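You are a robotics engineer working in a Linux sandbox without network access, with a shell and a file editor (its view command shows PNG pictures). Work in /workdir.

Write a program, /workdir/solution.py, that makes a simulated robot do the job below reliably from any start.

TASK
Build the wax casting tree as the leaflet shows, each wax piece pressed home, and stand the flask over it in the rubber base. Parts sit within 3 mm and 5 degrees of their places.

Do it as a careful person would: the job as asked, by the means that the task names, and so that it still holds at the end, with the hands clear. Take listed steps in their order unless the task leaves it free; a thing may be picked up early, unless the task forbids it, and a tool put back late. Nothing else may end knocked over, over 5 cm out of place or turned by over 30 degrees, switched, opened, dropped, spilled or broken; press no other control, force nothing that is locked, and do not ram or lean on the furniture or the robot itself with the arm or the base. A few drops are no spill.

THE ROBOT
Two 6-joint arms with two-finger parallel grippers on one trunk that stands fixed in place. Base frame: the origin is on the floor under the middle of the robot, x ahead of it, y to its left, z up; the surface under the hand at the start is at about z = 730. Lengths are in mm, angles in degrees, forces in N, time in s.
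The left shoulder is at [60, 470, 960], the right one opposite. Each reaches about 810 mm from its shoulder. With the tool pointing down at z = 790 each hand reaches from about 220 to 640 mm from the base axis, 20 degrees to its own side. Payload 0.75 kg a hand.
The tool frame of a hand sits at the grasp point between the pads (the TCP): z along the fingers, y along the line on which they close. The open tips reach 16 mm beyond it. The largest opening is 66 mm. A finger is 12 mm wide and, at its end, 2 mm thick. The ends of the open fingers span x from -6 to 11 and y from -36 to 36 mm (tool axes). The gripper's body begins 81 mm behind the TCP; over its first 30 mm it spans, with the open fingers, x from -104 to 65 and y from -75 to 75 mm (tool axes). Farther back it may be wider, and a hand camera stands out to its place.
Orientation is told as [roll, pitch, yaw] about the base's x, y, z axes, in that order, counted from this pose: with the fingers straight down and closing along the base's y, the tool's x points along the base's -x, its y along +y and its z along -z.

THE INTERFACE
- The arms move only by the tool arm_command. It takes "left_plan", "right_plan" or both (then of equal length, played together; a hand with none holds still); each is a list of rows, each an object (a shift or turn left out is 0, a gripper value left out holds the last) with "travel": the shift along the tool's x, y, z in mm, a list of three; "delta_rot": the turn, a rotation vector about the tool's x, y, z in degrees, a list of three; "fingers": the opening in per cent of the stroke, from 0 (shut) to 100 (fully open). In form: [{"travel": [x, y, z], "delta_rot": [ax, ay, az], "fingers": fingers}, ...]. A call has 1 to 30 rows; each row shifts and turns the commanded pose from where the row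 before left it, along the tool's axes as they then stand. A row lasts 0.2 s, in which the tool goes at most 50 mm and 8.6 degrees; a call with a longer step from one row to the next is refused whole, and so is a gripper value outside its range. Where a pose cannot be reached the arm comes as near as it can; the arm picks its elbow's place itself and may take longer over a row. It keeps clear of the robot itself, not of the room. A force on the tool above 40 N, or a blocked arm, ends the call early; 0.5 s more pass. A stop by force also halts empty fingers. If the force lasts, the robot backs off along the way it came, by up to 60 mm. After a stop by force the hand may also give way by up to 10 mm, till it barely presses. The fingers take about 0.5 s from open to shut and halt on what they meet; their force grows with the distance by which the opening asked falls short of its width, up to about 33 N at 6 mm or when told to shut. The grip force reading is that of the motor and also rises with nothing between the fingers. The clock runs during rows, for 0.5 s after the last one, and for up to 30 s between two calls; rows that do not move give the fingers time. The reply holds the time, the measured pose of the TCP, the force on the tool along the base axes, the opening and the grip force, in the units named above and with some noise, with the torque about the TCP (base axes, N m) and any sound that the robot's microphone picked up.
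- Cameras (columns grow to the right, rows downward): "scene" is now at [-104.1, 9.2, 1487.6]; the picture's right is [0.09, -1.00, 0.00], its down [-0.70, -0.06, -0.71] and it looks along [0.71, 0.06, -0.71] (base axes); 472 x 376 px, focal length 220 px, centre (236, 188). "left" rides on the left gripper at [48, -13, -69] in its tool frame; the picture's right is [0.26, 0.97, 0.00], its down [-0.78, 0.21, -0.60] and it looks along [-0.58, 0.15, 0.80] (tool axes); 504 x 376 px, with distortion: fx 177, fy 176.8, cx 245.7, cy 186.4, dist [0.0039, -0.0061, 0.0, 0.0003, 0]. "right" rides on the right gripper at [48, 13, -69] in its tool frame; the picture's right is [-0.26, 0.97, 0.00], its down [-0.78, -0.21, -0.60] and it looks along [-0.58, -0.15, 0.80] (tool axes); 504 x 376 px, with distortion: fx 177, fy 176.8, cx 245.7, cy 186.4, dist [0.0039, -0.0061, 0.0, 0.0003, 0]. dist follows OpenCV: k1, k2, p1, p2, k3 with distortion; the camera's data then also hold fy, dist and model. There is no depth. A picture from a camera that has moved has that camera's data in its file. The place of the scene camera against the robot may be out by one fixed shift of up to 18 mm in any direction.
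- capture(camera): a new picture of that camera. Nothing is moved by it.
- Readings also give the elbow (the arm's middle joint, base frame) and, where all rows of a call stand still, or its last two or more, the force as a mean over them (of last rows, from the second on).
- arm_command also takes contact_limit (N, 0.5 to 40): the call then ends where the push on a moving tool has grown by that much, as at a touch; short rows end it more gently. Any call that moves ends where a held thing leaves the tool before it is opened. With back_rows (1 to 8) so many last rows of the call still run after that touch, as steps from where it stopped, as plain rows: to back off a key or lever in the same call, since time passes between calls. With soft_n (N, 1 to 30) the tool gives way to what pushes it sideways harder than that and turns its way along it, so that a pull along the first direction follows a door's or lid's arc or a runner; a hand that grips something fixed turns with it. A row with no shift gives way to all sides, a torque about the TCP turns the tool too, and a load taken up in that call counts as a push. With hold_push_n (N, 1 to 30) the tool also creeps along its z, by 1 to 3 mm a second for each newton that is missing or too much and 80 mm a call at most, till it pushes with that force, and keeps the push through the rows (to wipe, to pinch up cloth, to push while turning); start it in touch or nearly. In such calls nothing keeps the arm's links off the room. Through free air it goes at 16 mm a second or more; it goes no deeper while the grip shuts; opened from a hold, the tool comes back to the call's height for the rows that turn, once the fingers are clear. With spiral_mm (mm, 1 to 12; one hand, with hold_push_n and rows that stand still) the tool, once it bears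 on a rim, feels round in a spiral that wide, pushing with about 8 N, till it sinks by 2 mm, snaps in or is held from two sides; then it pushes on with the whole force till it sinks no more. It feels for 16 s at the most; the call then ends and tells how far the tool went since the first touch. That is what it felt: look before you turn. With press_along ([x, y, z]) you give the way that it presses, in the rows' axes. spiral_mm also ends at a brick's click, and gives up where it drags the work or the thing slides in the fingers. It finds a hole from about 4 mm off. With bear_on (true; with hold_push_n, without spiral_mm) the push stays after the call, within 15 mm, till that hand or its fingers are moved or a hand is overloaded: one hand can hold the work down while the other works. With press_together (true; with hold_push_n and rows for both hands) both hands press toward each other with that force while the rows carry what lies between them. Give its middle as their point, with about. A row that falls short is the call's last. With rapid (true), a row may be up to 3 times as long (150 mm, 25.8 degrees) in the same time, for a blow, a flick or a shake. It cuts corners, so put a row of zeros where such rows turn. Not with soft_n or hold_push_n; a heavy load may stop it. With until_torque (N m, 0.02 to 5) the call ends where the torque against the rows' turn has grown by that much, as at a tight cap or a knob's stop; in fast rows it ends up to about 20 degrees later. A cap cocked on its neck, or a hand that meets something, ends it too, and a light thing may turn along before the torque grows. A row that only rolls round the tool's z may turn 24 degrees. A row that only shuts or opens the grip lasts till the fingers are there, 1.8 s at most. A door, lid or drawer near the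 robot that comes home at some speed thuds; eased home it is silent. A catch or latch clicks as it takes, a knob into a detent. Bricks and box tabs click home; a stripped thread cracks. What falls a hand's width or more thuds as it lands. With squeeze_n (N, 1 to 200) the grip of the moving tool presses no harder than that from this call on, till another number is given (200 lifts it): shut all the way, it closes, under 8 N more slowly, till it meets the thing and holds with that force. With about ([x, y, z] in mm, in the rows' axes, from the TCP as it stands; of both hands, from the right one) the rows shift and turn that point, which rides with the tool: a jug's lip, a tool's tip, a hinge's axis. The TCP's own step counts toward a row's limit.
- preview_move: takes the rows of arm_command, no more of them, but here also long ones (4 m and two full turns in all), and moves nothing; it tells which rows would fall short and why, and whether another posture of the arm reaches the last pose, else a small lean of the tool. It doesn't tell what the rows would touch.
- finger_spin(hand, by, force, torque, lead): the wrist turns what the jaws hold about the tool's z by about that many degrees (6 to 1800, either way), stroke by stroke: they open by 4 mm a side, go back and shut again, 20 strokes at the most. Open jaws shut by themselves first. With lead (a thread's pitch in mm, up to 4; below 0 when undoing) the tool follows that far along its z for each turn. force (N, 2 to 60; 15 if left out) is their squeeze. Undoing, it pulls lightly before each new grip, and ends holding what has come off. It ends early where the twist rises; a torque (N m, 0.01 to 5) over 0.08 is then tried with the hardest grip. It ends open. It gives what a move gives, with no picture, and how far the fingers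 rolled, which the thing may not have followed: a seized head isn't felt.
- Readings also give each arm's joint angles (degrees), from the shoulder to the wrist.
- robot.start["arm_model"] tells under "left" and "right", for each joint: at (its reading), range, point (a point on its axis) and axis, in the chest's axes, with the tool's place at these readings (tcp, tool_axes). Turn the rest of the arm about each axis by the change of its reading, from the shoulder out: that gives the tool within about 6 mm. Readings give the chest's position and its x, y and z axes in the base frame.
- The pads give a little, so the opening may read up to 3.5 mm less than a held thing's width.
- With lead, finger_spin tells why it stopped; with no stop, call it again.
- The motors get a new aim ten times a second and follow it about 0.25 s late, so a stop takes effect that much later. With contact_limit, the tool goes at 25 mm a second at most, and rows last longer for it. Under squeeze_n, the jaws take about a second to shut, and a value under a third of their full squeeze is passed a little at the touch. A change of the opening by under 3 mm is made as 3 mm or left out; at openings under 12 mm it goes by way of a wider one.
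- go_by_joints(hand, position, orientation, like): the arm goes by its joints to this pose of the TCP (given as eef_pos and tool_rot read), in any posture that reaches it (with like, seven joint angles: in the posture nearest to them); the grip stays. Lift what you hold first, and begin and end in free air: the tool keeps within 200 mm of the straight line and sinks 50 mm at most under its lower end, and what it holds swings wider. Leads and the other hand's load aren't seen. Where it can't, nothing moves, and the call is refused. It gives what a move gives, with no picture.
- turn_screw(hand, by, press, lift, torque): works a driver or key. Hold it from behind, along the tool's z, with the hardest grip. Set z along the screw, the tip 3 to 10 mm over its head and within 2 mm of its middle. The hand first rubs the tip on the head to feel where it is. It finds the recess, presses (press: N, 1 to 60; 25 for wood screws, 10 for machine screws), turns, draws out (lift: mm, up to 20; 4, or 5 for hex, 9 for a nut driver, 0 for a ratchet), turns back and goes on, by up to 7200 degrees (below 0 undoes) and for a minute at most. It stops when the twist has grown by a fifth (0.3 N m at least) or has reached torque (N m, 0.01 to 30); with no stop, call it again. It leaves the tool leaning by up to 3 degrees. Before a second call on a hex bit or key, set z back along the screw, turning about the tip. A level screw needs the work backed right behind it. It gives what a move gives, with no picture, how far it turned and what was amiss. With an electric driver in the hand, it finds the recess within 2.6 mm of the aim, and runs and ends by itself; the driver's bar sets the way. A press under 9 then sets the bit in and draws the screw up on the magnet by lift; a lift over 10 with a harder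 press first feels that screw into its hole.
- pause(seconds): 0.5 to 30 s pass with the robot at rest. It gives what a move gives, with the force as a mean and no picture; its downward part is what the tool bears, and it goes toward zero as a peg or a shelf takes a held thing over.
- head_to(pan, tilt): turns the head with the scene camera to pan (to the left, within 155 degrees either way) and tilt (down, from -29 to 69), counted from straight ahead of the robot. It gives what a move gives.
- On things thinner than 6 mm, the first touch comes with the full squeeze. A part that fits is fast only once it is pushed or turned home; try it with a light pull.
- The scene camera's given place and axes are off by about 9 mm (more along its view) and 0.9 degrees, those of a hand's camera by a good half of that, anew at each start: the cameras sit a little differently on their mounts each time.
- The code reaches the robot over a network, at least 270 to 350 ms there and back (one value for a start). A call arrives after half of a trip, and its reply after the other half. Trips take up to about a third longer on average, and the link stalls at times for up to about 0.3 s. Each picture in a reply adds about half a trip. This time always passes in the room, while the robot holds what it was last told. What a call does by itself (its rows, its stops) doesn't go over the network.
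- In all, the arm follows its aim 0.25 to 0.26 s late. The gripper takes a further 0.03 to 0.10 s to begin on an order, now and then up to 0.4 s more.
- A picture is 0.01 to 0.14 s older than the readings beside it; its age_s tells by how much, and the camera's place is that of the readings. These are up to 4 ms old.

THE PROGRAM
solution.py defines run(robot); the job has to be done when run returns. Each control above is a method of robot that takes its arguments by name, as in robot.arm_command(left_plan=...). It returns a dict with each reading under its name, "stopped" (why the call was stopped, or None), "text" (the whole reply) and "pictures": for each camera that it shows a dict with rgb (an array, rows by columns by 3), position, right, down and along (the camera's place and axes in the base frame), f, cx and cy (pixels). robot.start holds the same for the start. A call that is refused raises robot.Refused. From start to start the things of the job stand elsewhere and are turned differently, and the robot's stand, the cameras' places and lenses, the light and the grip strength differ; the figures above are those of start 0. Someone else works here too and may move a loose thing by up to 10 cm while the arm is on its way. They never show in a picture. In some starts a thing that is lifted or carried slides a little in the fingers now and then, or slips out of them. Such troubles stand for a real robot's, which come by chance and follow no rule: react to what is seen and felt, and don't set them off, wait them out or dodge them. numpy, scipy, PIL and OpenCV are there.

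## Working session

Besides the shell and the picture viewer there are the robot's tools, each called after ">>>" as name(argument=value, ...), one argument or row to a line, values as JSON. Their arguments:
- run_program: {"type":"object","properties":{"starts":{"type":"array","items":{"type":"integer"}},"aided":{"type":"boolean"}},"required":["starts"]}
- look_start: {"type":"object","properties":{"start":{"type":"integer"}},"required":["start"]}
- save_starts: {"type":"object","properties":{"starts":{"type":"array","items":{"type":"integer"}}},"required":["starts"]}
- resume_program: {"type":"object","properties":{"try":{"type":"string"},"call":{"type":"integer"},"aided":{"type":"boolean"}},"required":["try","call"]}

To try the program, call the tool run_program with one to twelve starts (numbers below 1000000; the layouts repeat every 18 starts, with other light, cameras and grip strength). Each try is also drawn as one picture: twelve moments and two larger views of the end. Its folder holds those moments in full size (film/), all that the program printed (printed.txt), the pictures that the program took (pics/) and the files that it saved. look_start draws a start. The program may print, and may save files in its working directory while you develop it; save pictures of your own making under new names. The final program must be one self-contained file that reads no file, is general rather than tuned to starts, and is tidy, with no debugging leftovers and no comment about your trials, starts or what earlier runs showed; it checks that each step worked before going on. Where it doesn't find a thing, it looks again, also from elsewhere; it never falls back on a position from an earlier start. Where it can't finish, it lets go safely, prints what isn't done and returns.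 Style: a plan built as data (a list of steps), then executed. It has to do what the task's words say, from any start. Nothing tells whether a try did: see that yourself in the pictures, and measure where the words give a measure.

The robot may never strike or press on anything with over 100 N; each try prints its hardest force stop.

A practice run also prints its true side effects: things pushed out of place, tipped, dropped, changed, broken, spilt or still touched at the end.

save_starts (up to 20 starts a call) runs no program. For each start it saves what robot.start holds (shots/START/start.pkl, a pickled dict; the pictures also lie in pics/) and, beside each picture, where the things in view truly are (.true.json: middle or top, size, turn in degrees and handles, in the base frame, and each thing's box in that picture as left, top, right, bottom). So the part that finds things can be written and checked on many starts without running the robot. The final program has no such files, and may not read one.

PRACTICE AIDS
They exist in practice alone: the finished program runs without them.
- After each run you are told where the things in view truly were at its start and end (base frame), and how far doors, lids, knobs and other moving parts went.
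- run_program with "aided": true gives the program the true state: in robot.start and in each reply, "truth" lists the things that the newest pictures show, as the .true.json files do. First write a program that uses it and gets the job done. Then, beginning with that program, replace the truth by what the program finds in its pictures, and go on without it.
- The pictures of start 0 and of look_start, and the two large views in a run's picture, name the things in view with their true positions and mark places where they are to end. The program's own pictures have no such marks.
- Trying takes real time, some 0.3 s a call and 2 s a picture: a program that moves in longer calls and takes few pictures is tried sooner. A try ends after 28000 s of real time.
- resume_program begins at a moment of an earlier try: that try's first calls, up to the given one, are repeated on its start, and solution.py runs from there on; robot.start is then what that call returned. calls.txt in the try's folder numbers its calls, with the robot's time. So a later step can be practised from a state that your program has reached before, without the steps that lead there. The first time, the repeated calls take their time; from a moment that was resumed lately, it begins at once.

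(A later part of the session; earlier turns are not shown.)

```bash
cd /workdir; cat src/i_grasp* 
```

```text
# ------------------------------------------------------------------------------------ planning

class Grip:
    """A way to hold a thing. Its frame lies between the pads, with y along the closing line and z up.

    aligns: how truly the pads line the thing up, in degrees about the frame's axes.
    askew: how far the thing turns in its rack to suit the pads. low: the tips rest on the board.
    """

    def __init__(self, frame, tilt, width, opening, cost, aligns, askew=0, bite=5, low=False):
        self.frame, self.width, self.opening, self.cost = frame, width, opening, cost
        self.aligns, self.askew, self.low = np.array(aligns), askew, low
        self.hold = frame @ lean(0, tilt) @ shift(-3, 0, bite - 16)
        self.take = spin(askew) @ self.hold


def face_grips(height, width, lag=0):
    """Grips on the faces of a flat piece; lag is the angle to the pads within which friction holds it."""
    return [Grip(spin(side + lag * np.sign(askew)) @ shift(z=height), tilt, width, 22 + abs(askew) / 4,
                 abs(tilt - 42) / 5 + abs(askew) / 4 + 10 * lag * bool(askew),
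                 (1, 50, 50 if lag and not askew else 1), askew)
            for side, tilt, askew in box((-90, 90), range(22, 63, 5), (0, -9, 9, -17, 17, -25, 25))]


def edge_grips(height, width, lying):
    """Grips on the edges of a flat piece; lying is the height of these edges when it lies on the board."""
    grips = [Grip(spin(side) @ shift(z=height), tilt, width, width + 14, 8 + abs(tilt - 42) / 5, (50, 50, 50))
             for side, tilt in box((0, 180), range(22, 73, 5))]
    return grips + [Grip(spin(side) @ shift(lying - 6.3, 0, height), tilt, width, width + 12, 60 + abs(tilt - 66) / 5,
                         (50, 50, 50), low=True) for side, tilt in box((0, 180), range(50, 87, 4))]


def trunk_grips(height, width):
    return [Grip(spin(side) @ shift(z=height), tilt, width, 30, abs(tilt - 35) / 5, (1, 50, 50))
            for side, tilt in box(range(0, 360, 15), range(5, 70, 10))]


def wall_grips(radius, top, width):
    return [Grip(spin(angle) @ shift(radius, 0, top - 9 + tilt / 12) @ spin(side), tilt, width, 28,
                 abs(tilt - 20) / 5, (4, 50, 50), bite=9)
            for angle, side, tilt in box(range(0, 360, 15), (-90, 90), range(0, 55, 10))]


GRIPS = {"ring": face_grips(31, 6.7) + edge_grips(25, 21.6, 3.3),
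         "leaf": face_grips(30, 3.8, lag=3) + edge_grips(26.5, 16.2, 2.5),
         "fan": face_grips(32, 3.8, lag=3) + edge_grips(35.5, 20.8, 2.3),
         "red": trunk_grips(39, 12.2), "green": trunk_grips(47, 11),
         "flask": wall_grips(FLASK_RADIUS - 1, FLASK_HEIGHT, 2)}


class Seat:
    """A place for a thing: its pose there, the turns that look alike, and how it goes in."""

    def __init__(self, parent, T, turns, depth=PEG, rise=PEG + HOVER, snaps=True):
        self.parent, self.T, self.turns = parent, T, turns
        self.depth, self.rise, self.snaps, self.filled = depth, rise, snaps, False

    def world(self):
        return self.parent.world() @ self.T


class Move:
    """An arm takes a thing by a grip to a seat, where it stands at one of the seat's turns."""

    def __init__(self, arm, body, grip, seat, turn_):
        self.arm, self.body, self.grip, self.seat, self.turn = arm, body, grip, seat, turn_

    def goal(self, rise):
        """The tool's pose with the held thing upright, so far above its seat."""
        return self.seat.world() @ shift(z=rise) @ spin(self.turn) @ inverse(self.body.T)

    def miss(self):
        """How far the foot of the thing is beside and above its seat."""
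        x, y, z = carry(inverse(self.seat.world()), self.body.position)
        return np.hypot(x, y), z


def strain(q):
    """How awkward postures are: stretched out, with a straight wrist or near a joint's stop."""
    over = [(q[..., 1] - 52) / 4, (30 - q[..., 4]) / 6, (np.abs(q[..., 3]) - 110) / 15, (np.abs(q[..., 5]) - 130) / 15,
            (q[..., 4] - 105) / 6, (40 - q[..., 2]) / 8]
    return np.nan_to_num((np.maximum(over, 0) ** 2).sum(0), nan=np.inf)


def reach_cost(arm, poses, rises):
    """The strain of tool poses and of the places straight above them."""
    costs = [strain(arm.angles_for(shift(z=rise) @ poses.reshape(-1, 4, 4))) for rise in rises]
    return np.max(costs, axis=0).reshape(poses.shape[:-2])


def headroom(world, arm, body, gap, T):
    """The least clearance of the hand on its way down to a tool pose."""
    room = Room(world, arm, gap, spare=[body], alone=True)
    return min(room.at(q, 8) for q in arm.angles_for(np.array([shift(z=rise) @ T for rise in (0, 12, HOVER)])))


def pick_headroom(world, arm, body, grip):
    T = body.world() @ grip.take
    points, radii = arm.balls(arm.angles_for(T[None])[0], grip.opening, np.zeros((0, 3)))
    own = body.shape.clearance(carry(inverse(body.world()), points), radii, 8)
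    return min(headroom(world, arm, body, grip.opening, shift(z=5 * grip.low) @ T), 2 * own)


def crowding(clearance):
    return np.inf if clearance < 2 else 40 / clearance - 5


def first(entries):
    return entries[0]


def cheapest(costs, extra):
    """The index with the least sum of a known cost and an extra one that is dear to work out."""
    best = np.inf, None
    for tried, i in enumerate(np.argsort(costs, axis=None)):
        index = np.unravel_index(i, costs.shape)
        if costs[index] >= best[0] or best[1] and tried > 300:
            break
        best = min(best, (costs[index] + extra(*index), index), key=first)
    return best


def plan_move(world, arm, body, seat):
    """The best way for an arm to take a thing to a seat, with its cost."""
    upright = angle_between(body.world()[:3, 2], EZ) < 30
    grips = [grip for grip in GRIPS[body.name] if not (grip.low if upright else grip.askew)]
    takes = body.world() @ np.array([grip.take for grip in grips])
    places = seat.world() @ np.array([spin(angle) for angle in seat.turns]) @ np.array([[grip.hold] for grip in grips])
    lift = seat.rise if body is world.flask else HOVER
    costs = reach_cost(arm, takes, (0, lift)) / 2 + [grip.cost for grip in grips]
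    costs = costs[:, None] + reach_cost(arm, places, (0, seat.rise))
    picking = functools.cache(lambda i: crowding(pick_headroom(world, arm, body, grips[i])))
    cost, index = cheapest(costs, lambda i, j: picking(i) if picking(i) == np.inf else
                           picking(i) + crowding(headroom(world, arm, body, grips[i].width + 9, places[i, j])))
    return cost, index and Move(arm, body, grips[index[0]], seat, seat.turns[index[1]])


def stands(world, body):
    """The free holes in the racks, where a flat piece can be stood for a new grip."""
    taken = carry(inverse(world.board.world()), [thing.middle for thing in world.things if thing is not body])
    holes = [hole for hole in itertools.chain(*RACKS.values()) if cdist([hole], taken[:, :2]).min() > 25]
    yaws = (0, -20, 20) if angle_between(body.world()[:3, 2], EZ) < 30 else (0, -20, 20, -45, 45, 90)
    return [Seat(world.board, shift(x, y, RACK_TOP - PEG) @ spin(yaw), (0, 180), snaps=False)
            for x, y in holes for yaw in yaws if body.name in RACKS]


def plan_relay(world, body, seat):
    """The best first move of a flat piece to a stand from which it can go on to its seat."""
    best, home = (np.inf, None), body.T
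    for stand in stands(world, body):
        body.T = stand.T
        onward = plan_move(world, world.builder, body, seat)[0]
        body.T = home
        for arm in world.arms if onward < best[0] else ():
            cost, move = plan_move(world, arm, body, stand)
            best = min(best, (cost + onward, move), key=first)
    return best


def plan_stow(world, arm):
    """The best move of the held piece to a stand, or None."""
    moves = [Move(arm, arm.held, arm.move.grip, stand, turn_) for stand in stands(world, arm.held) for turn_ in (0, 180)]
    goals = np.reshape([move.goal(0) for move in moves], (-1, 4, 4))
    room = lambda i: crowding(headroom(world, arm, arm.held, arm.gap + 10, goals[i]))
    index = moves and cheapest(reach_cost(arm, goals, (0, PEG + HOVER)), room)[1]
    return moves[index[0]] if index else None


def plan_step(world, name, seats):
    """The next move towards filling one of the seats with a thing of the given kind."""
    bodies = [body for body in world.stock[name] if not body.placed]
    seats, arms = [seat for seat in seats if not seat.filled], world.arms
    if name in RACKS:
        arms, side = [world.builder], np.sign(world.builder.kinematics.shoulder[1])
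        bodies.sort(key=lambda body: -side * body.position[1])
        seats.sort(key=lambda seat: side * seat.T[1, 3])
    for body in bodies:
        options = [plan_move(world, arm, body, seats[0]) for arm in arms]
        if name in RACKS and options[0][0] > 25:
            cost, move = plan_relay(world, body, seats[0])
            options.append((cost + 15, move))
        cost, move = min(options, key=first)
        if move:
            return move
    raise Trouble(f"no way to take the {name} to its place")


def plan_turn(world, handle, angle):
    """The arm, the grip and the arc that take a part of the tree as far as they can through an angle."""
    grips, centre = [grip for grip in GRIPS[handle.name] if not (grip.askew or grip.low)], world.base.world()
    for share in (1, 0.85, 0.7, 0.55):
        arc = [centre @ spin(part) @ inverse(centre) for part in np.linspace(0, share * angle, 16)]
        poses = np.array([[T @ handle.world() @ grip.hold for T in arc[::5]] for grip in grips])
        costs = np.array([reach_cost(arm, poses, (0, HOVER)).max(1) for arm in world.arms])
        room = lambda i, j: min(headroom(world, world.arms[i], handle, grips[j].opening, T) for T in poses[j])
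        index = cheapest(costs + [grip.cost for grip in grips], lambda i, j: crowding(room(i, j)))[1]
        if index:
            return world.arms[index[0]], grips[index[1]], arc
    raise Trouble("no way to turn the tree")


def plan_stance(world):
    """Which arm sets the flat pieces, and how far the base is turned to bring their cups within its reach."""
    red = shift(z=BOSS_TOP - PEG)
    green = red @ shift(z=RED_TOP - PEG)
    seats = np.array([red @ shift(x, y, RED_CUP_TOP - PEG) for x, y in RED_CUPS]
                     + [green @ shift(x, y, GREEN_CUP_TOP - PEG) for x, y in GREEN_CUPS])
    holds = np.array([grip.hold for grip in GRIPS["ring"] if grip.cost < 5 and not grip.askew])
    takes = {name: np.array([grip.take for grip in GRIPS[name] if grip.cost < 15]) for name in RACKS}
    pieces = [piece.world() @ takes[name] for name in RACKS for piece in world.stock[name]]
    options = []
    for arm in world.arms:
        relays = sum(reach_cost(arm, poses, [0]).min() > 15 for poses in pieces)
        for angle in (0, -20, 20, -28, 28, -36, 36):
            worst = reach_cost(arm, world.board.world() @ spin(angle) @ seats[:, None] @ holds, [0]).min(1).max()
            options.append((worst + 3 * relays + (4 + abs(angle) / 20) * bool(angle), arm, angle))
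    return min(options, key=first)[1:]
```

```bash
cd /workdir; cat src/j_handle* src/k_job*
```

```text
# ------------------------------------------------------------------------------------ handling

def settle(arm, goal, point, tolerance):
    """Nudges a point of the hand to where it would be with the tool at the goal."""
    for _ in range(5):
        now = carry(arm.tool.world(), point)
        error = carry(goal, point) - now
        if np.linalg.norm(error) < tolerance:
            return
        arm.nudge(now, error, np.ones(3))


def confirm(world, arm, body):
    """Makes sure that a thing stands where it is believed to be, or nearly."""
    view = arm.view()
    if not world.fit(view, arm, [body]) and body.samples:
        body.loosen(spread((3, 3, 1), (4, 4, 8)), shift(*body.shape.middle))
        if not world.fit(view, arm, [body]):
            raise Lost(body)


def reach_for(world, arm, body, grip):
    """Brings the open fingers down round a thing, checking on the way that it is still there."""
    goal = lambda rise: shift(z=rise) @ body.world() @ grip.take
    far = arm.angles_for(np.array([goal(rise) for rise in (70, 55, 40, HOVER)]))
    room = Room(world, arm, grip.opening, alone=True)
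    travel(world, arm, next((q for q in far if room.at(q) > 10), arm.exact(goal(HOVER))), grip.opening)
    if Room(world, arm, grip.opening, spare=[body]).at(arm.exact(goal(0))) < 1:
        park(world, world.other(arm))
    last, pinch = 2 * grip.low, carry(inverse(grip.hold), grip.frame[:3, 3])
    for rise, step in ((18, 10), (last, 4)):
        confirm(world, arm, body)
        arm.slide(goal(rise), step)
    confirm(world, arm, body)
    settle(arm, goal(last), pinch, 1.0)
    if grip.low:
        arm.press(goal(-1), carry(goal(0), pinch), 2)


def shut_on(arm, body, grip):
    arm.grip(0, rest=5)
    if abs(arm.gap - grip.width) > 1.5 + 0.1 * grip.width:
        withdraw(arm, grip.opening)
        raise Lost(body)


def withdraw(arm, gap, rise=HOVER + 10):
    arm.grip(gap, rest=4)
    arm.slide(shift(z=rise) @ arm.tool.world(), 6)


def pick(world, move):
    arm, body, grip = move.arm, move.body, move.grip
    reach_for(world, arm, body, grip)
    shut_on(arm, body, grip)
    body.T = body.T @ spin(grip.askew)
    body.attach(arm.tool)
    arm.move, arm.weight = move, FLASK_WEIGHT * (body is world.flask)
    turning = 6 if grip.aligns[2] < 5 else 0.6 if body.name in RACKS else 2
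    body.loosen(spread((0.7, 2, 0.5), (3, 2, turning)), grip.frame)
    body.pin(inverse(grip.hold), spread((50, 0.25, 50), grip.aligns), grip.frame)
    arm.slide(shift(z=HOVER) @ arm.tool.world(), 4)
    check_hold(arm)
    study(world, arm, [arm])


def study(world, arm, eyes, slack=1.0):
    """Finds anew how the thing sits in the fingers, allowing for ever larger slides."""
    body, found = arm.held, False
    views, clear = [(eye, eye.view()) for eye in eyes], 0.42 if body is world.flask else 0.5
    for scale in (slack, 2.5, 6):
        body.loosen(scale * spread((1, 0.2, 1), (0.5, 2, 0.12 if body.name in RACKS else 0.5)), arm.move.grip.frame)
        supports = [(world.fit(view, eye, [body]), body.support, body.samples) for eye, view in views]
        found = any(fits for fits, _, _ in supports)
        if found and all(support > clear or samples < 40 for _, support, samples in supports):
            return
    if not found and world.flask is not body:
        raise Lost(body)


def post_observer(world, arm, seat):
    """Takes the free hand's camera to where it sees best how the held thing leans between the fingers."""
    mouth, size = carry(seat.world(), seat.depth * EZ), arm.held.shape.radius
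    across = arm.tool.world()[:3, 1]

    def doubt(eyes):
        rays = (eyes - mouth)[:, None] / 130
        square = (rays ** 2).sum(-1, keepdims=True)
        sureness = (np.eye(3) - rays * rays.transpose(0, 2, 1) / square) / square + np.outer(across, across)
        return np.sqrt(np.diagonal(np.linalg.inv(sureness + 0.02 * np.eye(3)), axis1=1, axis2=2) @ [1, 1, 0.5]) / 2

    heights, ignored = ([1, 60, 120], world.things) if arm.held is world.flask else ([1, 10, 22], [arm.held])
    points = mouth + np.outer(heights, EZ)
    return watch(world, world.other(arm), points, (50 + 1.5 * size, 330), doubt, ignored=ignored)


def lower(move, offset):
    """Feels the held thing down to the mouth of its seat; tells whether it got there in line."""
    arm, seat = move.arm, move.seat
    for _ in range(14):
        error = carry(seat.world(), [*offset, seat.depth]) - arm.held.position
        height, aside = -error[2], np.hypot(*error[:2])
        if height < 0.2:
            return aside < 2
        error[2] = np.clip(-1 - height, -2.5, 0) if aside < 0.7 + 0.2 * height else np.clip(2 - height, -2, 1)
        arm.nudge(arm.held.position, error, np.array([1, 1, 0.7]))
        check_hold(arm)
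        if height > 2:
            arm.trim()
    return height < 1.5


def snapped(world):
    return any("snap" in sound for sound in world.sounds)


def enter(move):
    """Wiggles the thing down into its seat with a light push; tells whether it went in."""
    for force, sway in ((4, 2.5), (4, 3.5), (5, 4)):
        move.arm.press(move.goal(move.miss()[1] - 2), move.body.position, force, sway)
        check_hold(move.arm)
        aside, height = move.miss()
        if height < 2.5 or aside > 3:
            break
    return -3 < height < 2.5 and aside < 4


def press_home(world, move):
    """Presses ever harder, as long as the thing stays in line, until it snaps."""
    for force in range(8, 25, 4):
        aside, height = move.miss()
        if snapped(world) or aside > 4.5 or height < -3.5:
            return
        move.arm.press(move.goal(height - 0.7), move.body.position, force)
        check_hold(move.arm)


def line_up(world, move, eyes, rise):
    move.arm.slide(move.goal(rise), 4, relax=False)
    study(world, move.arm, eyes, 0.3)


def back_off(move):
    """Lifts the held thing straight up if it is in its seat or just over it."""
    aside, height = move.miss()
    if aside < 15 and height < move.seat.rise - 5:
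        move.arm.slide(shift(z=move.seat.rise - height) @ move.arm.tool.world(), 4)


def insert(world, move):
    """Takes the held thing to its seat and presses it home."""
    arm, seat = move.arm, move.seat
    back_off(move)
    travel(world, arm, arm.exact(move.goal(seat.rise)))
    eyes = [world.other(arm), arm] if post_observer(world, arm, seat) else [arm]
    study(world, arm, eyes)
    for rise in np.arange(seat.rise, seat.depth + 25, -25)[1:]:
        line_up(world, move, eyes, rise)
        settle(arm, move.goal(move.miss()[1]), move.body.T[:3, 3], 1.5)
    world.sounds, entered = [], False
    for attempt in range(6):
        if not entered:
            line_up(world, move, eyes, seat.depth + 9)
        if (entered or lower(move, world.rng.normal(0, 0.2 * attempt, 2))) and enter(move) and seat.snaps:
            press_home(world, move)
        arm.slacken()
        world.base.loosen(spread((0.3, 0.3, 0), (0, 0, 0.7)))
        if snapped(world):
            return
        study(world, arm, eyes, 1.5)
        aside, height = move.miss()
        entered = aside < 2.5 and -3 < height < seat.depth - 4
        if entered and height < 2 and not seat.snaps:
            return
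        if not entered:
            arm.slide(shift(z=seat.depth + 12 - height) @ arm.tool.world(), 4)
            study(world, arm, eyes)
    raise Trouble(f"the {move.body.name} does not go in")


def let_go(arm, parent):
    if arm.weight:
        arm.weight = 0
        arm.slacken()
    arm.held.attach(parent)
    arm.move = None


def release(world, move):
    """Lets go of a thing in its seat, and looks whether it stays there."""
    arm, body, seat = move.arm, move.body, move.seat
    let_go(arm, seat.parent)
    turn_ = wrap(heading(inverse(seat.T) @ body.T), 90 if body in (world.red, world.green) else 360)
    body.reset(seat.parent, seat.T @ spin(turn_), spread(0.2 if seat.snaps else 0.7, (0.5, 0.5, 1)))
    seat.filled = body.placed = seat.snaps
    withdraw(arm, arm.gap + 10)
    confirm(world, arm, body)
    if np.abs(move.miss()).max() > 2.5:
        raise Trouble(f"the {body.name} is not in its seat")
    seat.filled, body.placed = True, seat.parent is not world.board


def lay_down(world, arm):
    """Sets the held thing down on a bare part of the board."""
    body = arm.held
    back_off(arm.move)
    foot = np.r_[body.middle[:2], carry(body.world(), body.shape.corners)[:, 2].min()]
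    spots = carry(world.board.world(), box(range(-130, 100, 30), range(-290, 100, 30), [0]))
    goals = np.array([shift(*(spot - foot)) @ arm.tool.world() for spot in spots])
    room = Room(world, arm, arm.gap + 10, alone=True)
    costs = reach_cost(arm, goals, (0, HOVER)) + np.linalg.norm(spots - foot, axis=1) / 100
    index = cheapest(costs, lambda i: 60 - 3 * room.at(arm.angles_for(shift(z=20) @ goals[i])[0], 20))[1]
    if index:
        travel(world, arm, arm.exact(shift(z=HOVER) @ goals[index]))
        arm.slide(goals[index], 3)
    let_go(arm, world.board)
    world.things.remove(body)
    withdraw(arm, arm.gap + 10)


def put_away(world, arm):
    """Frees a hand: a flat piece goes back into a rack if it can, anything else onto the board."""
    with contextlib.suppress(Trouble):
        back_off(arm.move)
        move = plan_stow(world, arm)
        if move:
            arm.move = move
            insert(world, move)
            release(world, move)
    if arm.held:
        lay_down(world, arm)


def turn_tree(world, handle, angle):
    """Turns the tree with its base, by its topmost part, until it stands at an angle to the board."""
    base = world.base
    for _ in range(4):
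        change = angle - heading(inverse(world.board.world()) @ world.red.world())
        if abs(change) < (6 if angle else 2.5):
            return
        arm, grip, arc = plan_turn(world, handle, change)
        reach_for(world, arm, handle, grip)
        shut_on(arm, handle, grip)
        start = arm.tool.world()
        arm.follow([arm.exact(T @ start) for T in arc[1:]])
        base.T = base.T @ spin(heading(arm.tool.world() @ inverse(start)))
        base.loosen(spread((0.5, 0.5, 0), (0, 0, 3)))
        world.board.loosen(spread((1, 1, 0), (0, 0, 0.3)))
        arm.slacken()
        withdraw(arm, grip.opening)
        confirm(world, arm, base)
    raise Trouble("the tree does not turn")


# ----------------------------------------------------------------------------------------- job

def write_off(world, body):
    """Forgets the place of a thing that was moved or has slipped; what is left in the fingers is laid down."""
    for arm in world.arms:
        if arm.held is body and arm.gap > 1.2:
            lay_down(world, arm)
        elif arm.held is body:
            let_go(arm, world.board)
    world.things = [thing for thing in world.things if thing is not body]


def find_missing(world):
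    for body in itertools.chain(*reversed(world.stock.values())):
        if not body.placed and (body not in world.things or body.name in LOOSE and body.misses >= 2):
            find(world, body)


def fill(world, name, seats):
    """Fills each of the seats with a thing of the given kind; a second setback in one grip calls for a new one."""
    move, faulty, setbacks = None, None, 0
    while not all(seat.filled for seat in seats):
        try:
            if not (move and move.arm.held):
                find_missing(world)
                move = plan_step(world, name, seats)
                pick(world, move)
            insert(world, move)
            release(world, move)
        except Trouble as trouble:
            setbacks += 1
            if setbacks > 4 + len(seats):
                raise
            print(f"Trying again: {trouble}.")
            if isinstance(trouble, Lost) and not trouble.body.placed:
                write_off(world, trouble.body)
            elif move and move is faulty and move.arm.held:
                put_away(world, move.arm)
            faulty = move


def take_stance(world):
    world.builder, angle = plan_stance(world)
    turn_tree(world, world.red, angle)


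def give_up(world):
    for arm in world.arms:
        with contextlib.suppress(Trouble):
            if arm.held:
                put_away(world, arm)
    with contextlib.suppress(Trouble):
        clear_hands(world)


def make_plan(world):
    """The leaflet's steps, as (what, action, arguments)."""
    square, flat, any_way = (0, 90, 180, 270), (0, 180), range(0, 360, 15)
    trunk = lambda parent, top: [Seat(parent, shift(z=top - PEG), square)]
    cups = lambda parent, places, top: [Seat(parent, shift(x, y, top - PEG), flat) for x, y in places]
    rim = [Seat(world.base, shift(z=BASE_FLOOR), any_way, depth=BASE_RIM - BASE_FLOOR, rise=145, snaps=False)]
    return [
        ("find the board", find_board, ()),
        ("find the tiers and the flask", find_loose_things, ()),
        ("press the red tier into the base", fill, ("red", trunk(world.base, BOSS_TOP))),
        ("bring the cups within reach", take_stance, ()),
        ("press the rings into the red cups", fill, ("ring", cups(world.red, RED_CUPS, RED_CUP_TOP))),
        ("press the green tier into the red one", fill, ("green", trunk(world.red, RED_TOP))),
        ("press the leaves into the green cups", fill, ("leaf", cups(world.green, GREEN_CUPS, GREEN_CUP_TOP))),
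        ("press the fan into the top", fill, ("fan", cups(world.green, [(0, 0)], GREEN_TOP))),
        ("leave the tree square to the board", turn_tree, (world.stock["fan"][0], 0)),
        ("stand the flask in the base", fill, ("flask", rim)),
        ("take the hands clear", clear_hands, ()),
    ]


def run(robot):
    world = World(robot)
    plan = make_plan(world)
    for number, (what, action, arguments) in enumerate(plan):
        try:
            action(world, *arguments)
        except Trouble as trouble:
            print(f"Giving up: {trouble}. Not done: " + "; ".join(step[0] for step in plan[number:]) + ".")
            give_up(world)
            return
        print(f"Done: {what}.")
```

```bash
cd /workdir; cat xt.py xk.py dev.py env.py show.py xs.py tools.py ed.py t44.py
```

```text
# tracing (development only)
RESUME=None
START=int(os.getcwd().split('start')[-1].split('_')[0]) if 'start' in os.getcwd() else -1
FLASK_ONLY=()
def _plan(o,W):
    p=o(W)
    if START in FLASK_ONLY: p=p[:2]+p[-2:]
    DEV['plan']=p;DEV['W']=W
    return [(w,(lambda W,*a,i=i,f=f:_step(i,f,W,*a)),a) for i,(w,f,a) in enumerate(p)]
def _step(i,f,W,*a):
    DEV['step']=i;log('=== step',i,DEV['plan'][i][0],'cpu %.0f'%_tm.process_time())
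    if 0<i<4 or i>7: stash(W)
    return f(W,*a)
hook('make_plan',_plan)
def _pick(o,W,m):
    g=m.grip;log('PICK',m.arm.name,m.body.name,'at',carry(inverse(W.board.world()),m.body.position).round(1),'tilt %.0f askew %d'%(angle_between(-g.hold[:3,2],EZ),g.askew),'to',m.seat.T[:3,3],'relay' if m.seat.parent is W.board else '','EDGE' if g.width>15 else '','LOW' if g.low else '','cpu %.0f'%_tm.process_time())
    DEV['m']=m;o(W,m);log(' held: gap %.1f slip'%m.arm.gap,_slip(m.arm),'F',m.arm.force.round(0))
def _slip(arm):
    b=arm.held;g=arm.move.grip;x=untwist(inverse(inverse(g.hold)@g.frame)@b.T@g.frame);x[3:]/=DEG;return x.round(1)
hook('pick',_pick)
def _shut(o,arm,body,grip):
    x=untwist(inverse(body.world()@grip.take)@arm.tool.world());x[3:]/=DEG
    try: o(arm,body,grip)
    finally: log(' shut: off',x.round(1),'gap %.1f'%arm.gap,'F',arm.force.round(0))
hook('shut_on',_shut)
def _at(arm):
    m=DEV['m'];return rel(m.body,m.seat.world()@spin(m.turn))
def _study(o,W,arm,eyes,*a):
    DEV['note']='study';n=len(DEV['fits'])
    try: o(W,arm,eyes,*a)
    finally:
        b=DEV['m'].body;log('  study',[(f['call']+DEV.get('base',0),int(f['ok']),round(f['sur'])) for f in DEV['fits'][n:]],'sup %.2f/%d'%(b.support,b.samples),'at',_at(arm),'sd',b.doubt(DEV['m'].seat.parent)[:3].round(2),'slip',_slip(arm) if arm.held else '')
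hook('study',_study)
def _obs(o,W,arm,seat):
    ok=o(W,arm,seat);log('  observer',ok,carry(inverse(seat.world()),W.other(arm).camera.position).round(0),'own',carry(inverse(seat.world()),arm.camera.position).round(0));return ok
hook('post_observer',_obs)
def _tr(arm):
    if arm.held: DEV.setdefault('tr',[]).append('(%.1f %.1f|%.1f|%.0f)'%(*_at(arm)[:3],arm.force[2]))
def _flush(): t=' '.join(DEV.get('tr',[]));DEV['tr']=[];return t
def _nudge(o,arm,*a): o(arm,*a);_tr(arm)
hook('nudge',_nudge,Arm)
def _press(o,arm,g,p,f,sway=0): o(arm,g,p,f,sway);DEV.setdefault('tr',[]).append('%d%s:'%(f,'~' if sway else ''));_tr(arm)
hook('press',_press,Arm)
def _lower(o,m,*a):
    _tr(m.arm);r=None
    try: r=o(m,*a);return r
    finally: log('  lower',r,_flush())
hook('lower',_lower)
def _enter(o,m):
    r=None
    try: r=o(m);return r
    finally: log('  enter',r,_flush(),DEV['W'].sounds)
hook('enter',_enter)
def _push(o,W,m):
    try: o(W,m)
    finally: log('  push',_flush(),W.sounds)
hook('press_home',_push)
def _release(o,W,m):
    try: o(W,m)
    finally: log(' released',m.body.name,'at',rel(m.body,m.seat.world()),'sup %.2f/%d'%(m.body.support,m.body.samples),'base',rel(W.base,W.board.world()))
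    stash(W)
hook('release',_release)
def _inspect(o,W,b,place):
    DEV['note']='inspect';r=o(W,b,place);log(' inspect',b.name,np.round(place),r,rel(b,W.board.world()),'world',b.middle.round(1),'sup %.2f/%d'%(b.support,b.samples));return r
hook('inspect',_inspect)
def _confirm(o,W,arm,b):
    DEV['note']='confirm';T=b.world()
    try: o(W,arm,b)
    finally: log('  confirm',b.name,'sup %.2f/%d'%(b.support,b.samples),'moved',rel(b,T),'sur %.0f'%DEV['fits'][-1]['sur'])
hook('confirm',_confirm)
def _init(o,s,*a): o(s,*a);log('  TROUBLE',a[0] if a else '')
Trouble.__init__=lambda s,*a:_init(Exception.__init__,s,*a)
_job=run
def run(robot):
    if not RESUME: return _job(robot)
    DEV['base']=int(RESUME.split('_')[-1][:-4]);W,DEV['plan'],first=unstash(robot,RESUME);DEV['W']=W
    for i,(w,f,a) in list(enumerate(DEV['plan']))[first:]:
        _step(i,f,W,*a)
# shared experiment helpers (development only)
import os, pickle, types
def log(*a):
    with open('trace.txt','a') as f: print('[%d %.0fs]'%(ncall(),DEV.get('t',0)),*a,file=f)
def ncall(): return len(DEV['log'])-1+DEV.get('base',0)
def rel(a,T):
    x=untwist(inverse(T)@a.world());x[3:]/=DEG;return x.round(1)
def _named():
    g=globals();d={'class:'+k:v for k,v in g.items() if isinstance(v,(type,types.FunctionType)) and v.__module__==World.__module__}
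    d.update({'shape:'+k:v for k,v in SHAPES.items()});d.update({'f%d'%i:v for i,v in enumerate(FINGERS+FINGER_COVERS+[HOUSING,LINK])});d['PARKED']=PARKED;return d
def stash(W):
    ids={id(v):k for k,v in _named().items()};ids[id(W.robot)]='robot'
    class P(pickle.Pickler):
        def persistent_id(s,o): return ids.get(id(o))
    with open('st_%d.pkl'%ncall(),'wb') as f: P(f).dump((W,DEV['plan'],DEV['step']))
    log('STASH')
def unstash(robot,path):
    d={**_named(),'robot':robot}
    class U(pickle.Unpickler):
        def persistent_load(s,k): return d[k]
    return U(open(path,'rb')).load()
def hook(name,f,owner=None):
    if owner: o=getattr(owner,name);setattr(owner,name,lambda *a,**k:f(o,*a,**k))
    else: o=globals()[name];globals()[name]=lambda *a,**k:f(o,*a,**k)

# ---- development wrapper (never part of the final program)
import pickle as _pk, traceback as _tb, time as _tm
np.set_printoptions(suppress=True,precision=2,linewidth=160)
DEV={'log':[],'fits':[],'note':''}
class _Tap:
    def __init__(s,r): s._r=r;s.start=r.start;s.Refused=r.Refused;DEV['log'].append(('start',{},r.start))
    def __getattr__(s,n):
        def f(**k):
            o=getattr(s._r,n)(**k);DEV['log'].append((n,k,o));DEV['t']=o.get('time_s',DEV.get('t',0))
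            if o.get('truth'): DEV['truth']=o['truth']
            if n=='arm_command':
                ex=[l for l in o['text'].split('\n') if l and not l.startswith(('left_','right_','time','chest','head','right joints allow','left joints allow','stops so'))]
                if ex or o['stopped']: print('  ! call',len(DEV['log'])-1,o['stopped'],ex)
            return o
        return f
_fit=View.fit
def _fit2(s,wanted,scene,rng,needed=()):
    t=_tm.process_time();ok=_fit(s,wanted,scene,rng,needed);t=_tm.process_time()-t
    pts=[]
    for o in s.outlines(wanted,scene):
        P,m,_=s.linearize(o,inverse(s.camera.world())@o.body.world());e,w=s.edges(P,m,o.contrast,1.5);pts.append((o.body.name,P.astype(np.float32),(w*(np.abs(e)<1)).astype(np.float16)))
    call=max([i for i,l in enumerate(DEV['log']) if any(p['rgb'] is s.rgb for p in l[2].get('pictures',{}).values())],default=-1)
    DEV['fits'].append(dict(call=call,rgb=s.rgb,ok=ok,pts=pts,note=DEV['note'],t=t,sur=getattr(s,'surprise',0),cam=s.camera.world(),sup=[(b.name,round(float(b.support),2),int(b.samples)) for b in wanted if b.samples],poses=[(b.name,b.world()) for b in scene]))
    return ok
View.fit=_fit2
_run=run
def run(robot):
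    try: _run(_Tap(robot))
    except Exception: print(_tb.format_exc()[-1500:])
    rgb=[];ids={}
    class P(_pk.Pickler):
        def persistent_id(s,o):
            if isinstance(o,np.ndarray) and o.dtype==np.uint8 and o.ndim==3:
                if id(o) not in ids: ids[id(o)]=len(rgb);rgb.append(o)
                return ids[id(o)]
    with open('dev.pkl','wb') as f: P(f).dump({k:DEV[k] for k in ('log','fits')})
    for i in range(0,len(rgb),60): np.savez('rgb_%d.npz'%(i//60),*rgb[i:i+60])
import glob,pickle,sys,time
exec(''.join(open(f).read() for f in sorted(glob.glob('/workdir/src/*.py'))))
from tools import up,save,grid,plot,rot,rd
np.set_printoptions(suppress=True,precision=2,linewidth=160)
def dev(run):
    path=(glob.glob(f'/workdir/runs/{run}/dev.pkl') or glob.glob(f'/workdir/runs/{run}*/dev.pkl'))[0];Z={};C={}
    class U(pickle.Unpickler):
        def persistent_load(s,i):
            if i not in C:
                if i//60 not in Z: Z[i//60]=np.load(path[:-7]+'rgb_%d.npz'%(i//60))
                C[i]=Z[i//60]['arr_%d'%(i%60)]
            return C[i]
    return U(open(path,'rb')).load()
def toolpose(r,h): return pose(Rotation.from_euler('xyz',r[h+'_tool_rot'],degrees=True).as_matrix()@TOOL_DOWN,r[h+'_eef_pos'])
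def series(D,h):
    S=D['log'][0][2];K=Kinematics(S['arm_model'][h],np.array(S['chest position']));C=toolpose(S,h);out=[]
    for i,(n,k,r) in enumerate(D['log']):
        if n!='arm_command' or h+'_plan' not in k: continue
        for row in k[h+'_plan']: C=C@twist(np.r_[row['travel'],np.radians(row['delta_rot'])])
        raw=np.array(r[h+'_joint angles'])[JOINTS];q=K.polish(raw,toolpose(r,h));c=K.polish(K.solve(C)[0],C)
        T,P,A=K.chain(q);tau=np.cross(A,T[:3,3]-P)@r[h+'_force']/1000+A@r[h+'_torque']
        if r['stopped']: C=toolpose(r,h)
        out.append(dict(i=i,t=r['time_s'],raw=raw,q=q,c=c,tau=tau,F=np.array(r[h+'_force']),p=T[:3,3]))
    return {k:np.array([o[k] for o in out]) for k in out[0]}
def series2(D,h):
    S=D['log'][0][2];K=Kinematics(S['arm_model'][h],np.array(S['chest position']));C=toolpose(S,h);out=[]
    for i,(n,k,r) in enumerate(D['log']):
        if h+'_eef_pos' not in r: continue
        for row in k.get(h+'_plan',[]): C=C@twist(np.r_[np.round(row.get('travel',[0]*3),1),np.radians(row.get('delta_rot',[0]*3))])
        raw=np.array(r[h+'_joint angles'])[JOINTS];q=K.polish(raw,toolpose(r,h));c=K.polish(K.solve(C)[0],C)
        T,P,A=K.chain(q);F=np.array(r.get(h+'_mean force',r[h+'_force']));M=np.array(r[h+'_torque']);Jv=np.cross(A,P[4]-P)/1000
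        if r.get('stopped'): C=toolpose(r,h)
        out.append(dict(i=i,t=r['time_s'],raw=raw,q=q,c=c,tau=Jv@F+A@M,F=F,M=M,p=T[:3,3],Jv=Jv,A=A))
    return {k:np.array([o[k] for o in out]) for k in out[0]}
_x=open('/workdir/xk_old.py').read();exec(_x[_x.index('def _named'):_x.index('def spiral')])
class Rb: pass
SURV={1:2444,3:2019,4:2149,10:1827,17:2026}
def survey(s): return unstash(Rb(),'survey_%d'%SURV[s])
from env import *
def overlay(f,k=1,box=None,names=None,flip=True,gamma=.8):
    im=(255*(f['rgb']/255)**gamma).astype(np.uint8);im=cv2.resize(im,None,fx=k,fy=k,interpolation=cv2.INTER_CUBIC)
    for n,P,w in f['pts']:
        if names is not None and n not in names: continue
        for p,x in zip(P,w): cv2.circle(im,tuple(np.round(((p+.5)*k-.5)*8).astype(int).tolist()),4 if k<2 else 6,(0,255,255) if x>.4 else (255,0,255),-1,cv2.LINE_AA,3)
    if box is not None:
        im=np.pad(im,((600,600),(600,600),(0,0)));b=(np.array(box)*k+600).astype(int);im=im[b[1]:b[3],b[0]:b[2]]
    im=rot(im) if flip and f['rgb'].shape[1]>480 else np.ascontiguousarray(im)
    cv2.putText(im,'%s %s %s'%(f['call'],f['note'],'' if f['ok'] else 'FAIL'),(4,14),0,.45,(255,255,255))
    return im
def around(f,name,k=3,r=60,**kw):
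    P=[p for n,p,w in f['pts'] if n==name];c=max(P,key=len).mean(0) if P else np.array([246,215])
    return overlay(f,k,np.r_[c-r,c+r].round(),**kw)
def summary(f): return '%s %s ok=%d t=%.2f sur=%.0f '%(f['call'],f['note'],f['ok'],f['t'],f['sur'])+' '.join('%s:%.2f/%d'%s for s in f['sup'])
from env import *
import env,types
def unst(path,robot=None):
    g=env.__dict__;d={'class:'+k:v for k,v in g.items() if isinstance(v,(type,types.FunctionType))}
    d.update({'shape:'+k:v for k,v in SHAPES.items()});d.update({'f%d'%i:v for i,v in enumerate(FINGERS+FINGER_COVERS+[HOUSING,LINK])});d['PARKED']=PARKED;d['robot']=robot
    class U(pickle.Unpickler):
        def persistent_load(s,k): return d.get(k)
    return U(open('/workdir/runs/'+path,'rb')).load()
import pickle, json, numpy as np, cv2
from PIL import Image
def load(s): return pickle.load(open(f'/workdir/shots/{s}/start.pkl','rb'))
def truth(s):
    return json.load(open(f'/workdir/shots/{s}/pics/000_scene.true.json'))['things']
def up(im,k,box=None):
    if box: im=im[box[1]:box[3],box[0]:box[2]]
    return cv2.resize(im,None,fx=k,fy=k,interpolation=cv2.INTER_CUBIC)
def save(name,im): Image.fromarray(im).save('/workdir/v/'+name+'.png')
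def rot(im): return np.ascontiguousarray(im[::-1,::-1])
def rd(p): return np.array(Image.open(p).convert('RGB'))
def grid(ims,n):
    h=max(i.shape[0] for i in ims); w=max(i.shape[1] for i in ims)
    ims=[np.pad(i,((0,h-i.shape[0]),(0,w-i.shape[1]),(0,0))) for i in ims]
    while len(ims)%n: ims.append(np.zeros_like(ims[0]))
    return np.vstack([np.hstack(ims[i:i+n]) for i in range(0,len(ims),n)])
def plot(series,w=500,h=260,title='',line=True):
    im=np.full((h,w,3),255,np.uint8)
    X=np.concatenate([s[0] for s in series]);Y=np.concatenate([s[1] for s in series])
    x0,x1,y0,y1=X.min(),X.max()+1e-9,Y.min(),Y.max()+1e-9
    f=lambda x,y:(int(45+(x-x0)/(x1-x0)*(w-55)),int(h-20-(y-y0)/(y1-y0)*(h-40)))
    for y in np.linspace(y0,y1,5):
        cv2.line(im,f(x0,y),f(x1,y),(225,225,225));cv2.putText(im,'%.2f'%y,(0,f(x0,y)[1]),0,.38,(0,0,0))
    for x in np.linspace(x0,x1,5): cv2.putText(im,'%.1f'%x,(f(x,y0)[0]-15,h-5),0,.38,(0,0,0))
    for s,c in zip(series,[(220,0,0),(0,0,220),(0,150,0),(200,0,200),(0,160,160),(160,120,0)]*5):
        P=[f(x,y) for x,y in zip(*s)]
        for p in P: cv2.circle(im,p,2,c,-1)
        if line:
            for a,b in zip(P,P[1:]): cv2.line(im,a,b,c)
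    cv2.putText(im,title,(50,12),0,.45,(0,0,0))
    return im
def sub(f,a,b):
    import glob
    f=glob.glob('/workdir/src/'+f+'*')[0] if len(f)==1 else f
    s=open(f).read();assert s.count(a)==1,(f,a[:60],s.count(a));open(f,'w').write(s.replace(a,b))
def redef(f,name,new):
    "replace a top-level def/class (or method 'Class.meth') by new text"
    import glob,ast
    f=glob.glob('/workdir/src/'+f+'*')[0];s=open(f).read();body=ast.parse(s).body
    for part in name.split('.'):
        node=[n for n in body if getattr(n,'name',None)==part][0];body=node.body
    L=s.split('\n');a=min([node.lineno]+[d.lineno for d in node.decorator_list])-1;b=node.end_lineno
    if new: L[a:b]=new.strip('\n').split('\n')
    else:
        while b<len(L) and not L[b]: b+=1
        L[a:b]=[]
    open(f,'w').write('\n'.join(L))
from show import *
def fits(run,calls):
    D=dev(run);return [[f for f in D['fits'] if f['call']==c][-1] for c in calls]
def held(f,name,k=7,r=30,names=None):
    T=max([T for n,T in f['poses'] if n==name],key=lambda T:T[2,3]);c=carry(inverse(f['cam']),carry(T,[0,0,18]));c=c[:2]/c[2]*177+[246,186]
    return overlay(f,k,np.r_[c-r,c+r].round(),names=names)
if __name__=='__main__':
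    ims=[]
    for run,calls in(('024_start12',(78,83)),('024_start1',(129,128)),('024_start11',(136,135))):
        for f in fits(run,calls): ims+=[held(f,'ring',5,30,names=()),held(f,'ring',5,30)]
    save('a',grid(ims,4))
```

```bash
cd /workdir; ls runs/026_start24 runs/026_start24/film; cat runs/026_start24/printed.txt | head -30; grep -n -v "study\|lower\|push\|enter\|STASH" runs/026_start24/trace.txt | cut -c1-220
```

```text
runs/026_start24:
calls.txt
dev.pkl
film
film.png
pics
printed.txt
rgb_0.npz
rgb_1.npz
solution.py
st_107.pkl
st_11.pkl
st_135.pkl
st_162.pkl
st_191.pkl
st_24.pkl
st_61.pkl
trace.txt

runs/026_start24/film:
00_0s.png
01_18s.png
02_40s.png
03_57s.png
04_88s.png
05_116s.png
06_149s.png
07_193s.png
08_246s.png
09_294s.png
10_367s.png
11_444s.png
Done: find the board.
Done: find the tiers and the flask.
  ! call 57 None ['heard: snap']
Done: press the red tier into the base.
Done: bring the cups within reach.
  ! call 103 None ['heard: snap']
  ! call 131 None ['heard: snap']
  ! call 158 None ['heard: snap']
  ! call 187 None ['heard: snap']
Done: press the rings into the red cups.
Trying again: no way to take the green to its place.
Trying again: no way to take the green to its place.
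Trying again: no way to take the green to its place.
Trying again: no way to take the green to its place.
Trying again: no way to take the green to its place.
Giving up: no way to take the green to its place. Not done: press the green tier into the red one; press the leaves into the green cups; press the fan into the top; leave the tree square to the board; stand the flask in the base; take the hands clear.
1:[0 0s] === step 0 find the board cpu 1
2:[11 30s] === step 1 find the tiers and the flask cpu 6
4:[16 46s]  inspect flask [  41. -282.   70.] True [  36.8 -279.8   -1.1   -0.7    0.1 -172.2] world [ 611.2 -262.1  813.5] sup 0.70/155
5:[20 57s]  inspect green [-112.   50.   13.] True [-146.7    5.3    4.8   50.5  109.3  -17.5] world [443.9   8.5 732.7] sup 0.41/102
6:[24 72s]  inspect red [  45. -132.   13.] True [  31.3 -130.8    0.2    0.3    0.2  107.5] world [ 607.5 -109.4  762.5] sup 0.71/454
7:[24 72s] === step 2 press the red tier into the base cpu 14
9:[24 72s] PICK right red at [  31.3 -130.8    0.2] tilt 45 askew 0 to [ 0.  0. 13.]    cpu 14
10:[27 88s]   confirm red sup 0.69/253 moved [-0.1 -0.   0.2 -0.1  0.1 -0.2] sur 4
11:[29 92s]   confirm red sup 0.82/484 moved [ 0.2  0.1 -0.2 -0.   0.  -0.1] sur 6
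12:[31 96s]   confirm red sup 0.88/475 moved [ 0.3 -0.2  0.2 -0.1 -0.   0. ] sur 4
13:[36 105s]  shut: off [ 0.  -0.5 -0.1  0.3  0.1 -0. ] gap 12.2 F [-11. -10.   2.]
15:[38 108s]  held: gap 12.2 slip [-0.8 -0.1 -1.   0.2 -0.3 -2.1] F [ 7.  6. -3.]
16:[41 125s]   observer True [-117.   91.   42.] own [-48. -70. 100.]
22:[61 158s]   confirm red sup 0.67/443 moved [-0.2 -0.2 -0.   0.3  0.  -2.8] sur 8
23:[61 158s]  released red at [-0.1 -0.  -0.   0.3  0.  -1.8] sup 0.67/443 base [-0.2 -0.1  0.1 -0.  -0.1 -0.4]
25:[61 158s] === step 3 bring the cups within reach cpu 21
27:[65 173s]   confirm red sup 0.68/372 moved [ 0.1 -0.2  0.  -0.1  0.  -0.1] sur 2
28:[67 177s]   confirm red sup 0.72/475 moved [-0.1  0.   0.3 -0.1 -0.  -0.1] sur 5
29:[69 180s]   confirm red sup 0.82/404 moved [-0.  -0.1 -0.  -0.  -0.  -0. ] sur 2
30:[73 188s]  shut: off [ 0.5 -0.   0.2  0.3  0.5 -0.3] gap 12.4 F [ 1. -1. -0.]
31:[78 200s]   confirm base sup 0.89/75 moved [ 1.2  1.  -0.   0.  -0.  -0.1] sur 7
32:[78 200s] === step 4 press the rings into the red cups cpu 23
33:[78 200s] PICK left ring at [-110.   290.1    5. ] tilt 47 askew 0 to [  0.  -27.   20.2]    cpu 23
34:[81 209s]   confirm ring sup 0.70/103 moved [ 0.9  0.8  0.2 -0.   0.3 -0. ] sur 12
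35:[83 213s]   confirm ring sup 0.73/100 moved [-0.   0.2  0.2  0.1 -0.  -0. ] sur 5
36:[85 217s]   confirm ring sup 0.75/94 moved [-0.1  0.  -0.1  0.   0.1  0.1] sur 9
37:[87 221s]  shut: off [-0.5 -0.3  0.5  0.2 -0.3 -0.2] gap 6.5 F [-2. -1. -0.]
39:[89 224s]  held: gap 6.5 slip [ 0.5  0.  -1.  -0.1  0.2 -0.1] F [ 6.  0. -1.]
40:[91 238s]   observer True [-133.  -12.   70.] own [-13.  95.  83.]
46:[107 265s]   confirm ring sup 0.84/108 moved [-0.  -0.1 -0.1 -0.3 -0.2  1. ] sur 4
47:[107 265s]  released ring at [-0.1  0.1 -0.1 -0.3 -0.2  0.4] sup 0.84/108 base [ 0.4  0.8  0.1 -0.1  0.  29.6]
49:[107 265s] PICK left ring at [-109.7  240.     4.9] tilt 47 askew 0 to [27.   0.  20.2]    cpu 29
50:[109 270s]   confirm ring sup 0.70/98 moved [ 0.  -0.  -0.1 -0.   0.1  0.1] sur 4
51:[111 274s]   confirm ring sup 0.78/114 moved [0.  0.  0.1 0.  0.  0.1] sur 5
52:[113 278s]   confirm ring sup 0.82/100 moved [-0.3  0.1  0.   0.   0.1  0.1] sur 12
53:[116 284s]  shut: off [-0.4  0.3 -0.3 -0.2 -0.5  0.6] gap 6.5 F [ 8. -1.  1.]
55:[118 287s]  held: gap 6.5 slip [ 0.1  0.1 -0.3 -0.5 -0.7  0.1] F [ 3. -0. -0.]
56:[120 297s]   observer True [-122.  -52.   61.] own [-12.  93.  83.]
62:[135 321s]   confirm ring sup 0.77/126 moved [-0.   0.3 -0.1 -0.3 -0.   1.3] sur 2
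63:[135 321s]  released ring at [-0.1  0.  -0.1 -0.3 -0.   1.1] sup 0.77/126 base [ 0.4  0.8  0.1 -0.1 -0.  30.1]
65:[135 321s] PICK left ring at [-109.8  190.     5. ] tilt 42 askew 0 to [-27.    0.   20.2]    cpu 33
66:[137 325s]   confirm ring sup 0.71/109 moved [ 0.  -0.  -0.   0.  -0.1 -0.1] sur 2
67:[139 329s]   confirm ring sup 0.78/101 moved [-0.1  0.  -0.   0.1 -0.1 -0.1] sur 4
68:[141 333s]   confirm ring sup 0.78/107 moved [ 0.   0.  -0.1  0.1  0.1  0. ] sur 6
69:[143 338s]  shut: off [-0.2 -0.1 -0.1 -0.2 -0.3  0.4] gap 6.5 F [0. 0. 3.]
71:[145 341s]  held: gap 6.5 slip [-0.1 -0.1 -0.6 -0.6 -0.7 -0. ] F [ 6. -1. -1.]
72:[147 352s]   observer True [-112.  -42.   52.] own [-12.  91.  90.]
78:[162 376s]   confirm ring sup 0.84/124 moved [-0.7  0.7 -0.1 -0.4  0.1 -0.5] sur 13
79:[162 376s]  released ring at [-0.1  0.1 -0.1 -0.3  0.   0.9] sup 0.84/124 base [-0.   0.5  0.1 -0.1 -0.  28.5]
81:[162 376s] PICK left ring at [-109.9  140.     4.9] tilt 42 askew 0 to [ 0.  27.  20.2]    cpu 39
82:[164 380s]   confirm ring sup 0.71/121 moved [ 0.  -0.   0.  -0.1  0.   0. ] sur 5
83:[166 384s]   confirm ring sup 0.80/109 moved [ 0.  0. -0. -0.  0. -0.] sur 3
84:[168 388s]   confirm ring sup 0.77/122 moved [-0.   0.  -0.   0.   0.1 -0. ] sur 6
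85:[172 395s]  shut: off [-0.6  0.5 -0.4  0.5  0.1 -0.5] gap 6.5 F [-3.  1. -0.]
87:[174 398s]  held: gap 6.5 slip [ 0.7 -0.2 -1.4 -0.6 -1.6 -0.3] F [-0.  0. -1.]
88:[176 407s]   observer True [-128.  -19.   73.] own [-12.  91.  96.]
94:[191 432s]   confirm ring sup 0.88/133 moved [-0.1  0.2 -0.1 -0.3 -0.1  0.5] sur 3
95:[191 432s]  released ring at [-0.   0.  -0.1 -0.3 -0.1  0.3] sup 0.88/133 base [-0.2  0.4  0.1 -0.1 -0.  28.5]
97:[191 432s] === step 5 press the green tier into the red one cpu 44
98:[191 432s]   TROUBLE no way to take the green to its place
99:[191 432s]   TROUBLE no way to take the green to its place
100:[191 432s]   TROUBLE no way to take the green to its place
101:[191 432s]   TROUBLE no way to take the green to its place
102:[191 432s]   TROUBLE no way to take the green to its place
103:[191 432s]   TROUBLE no way to take the green to its place
```

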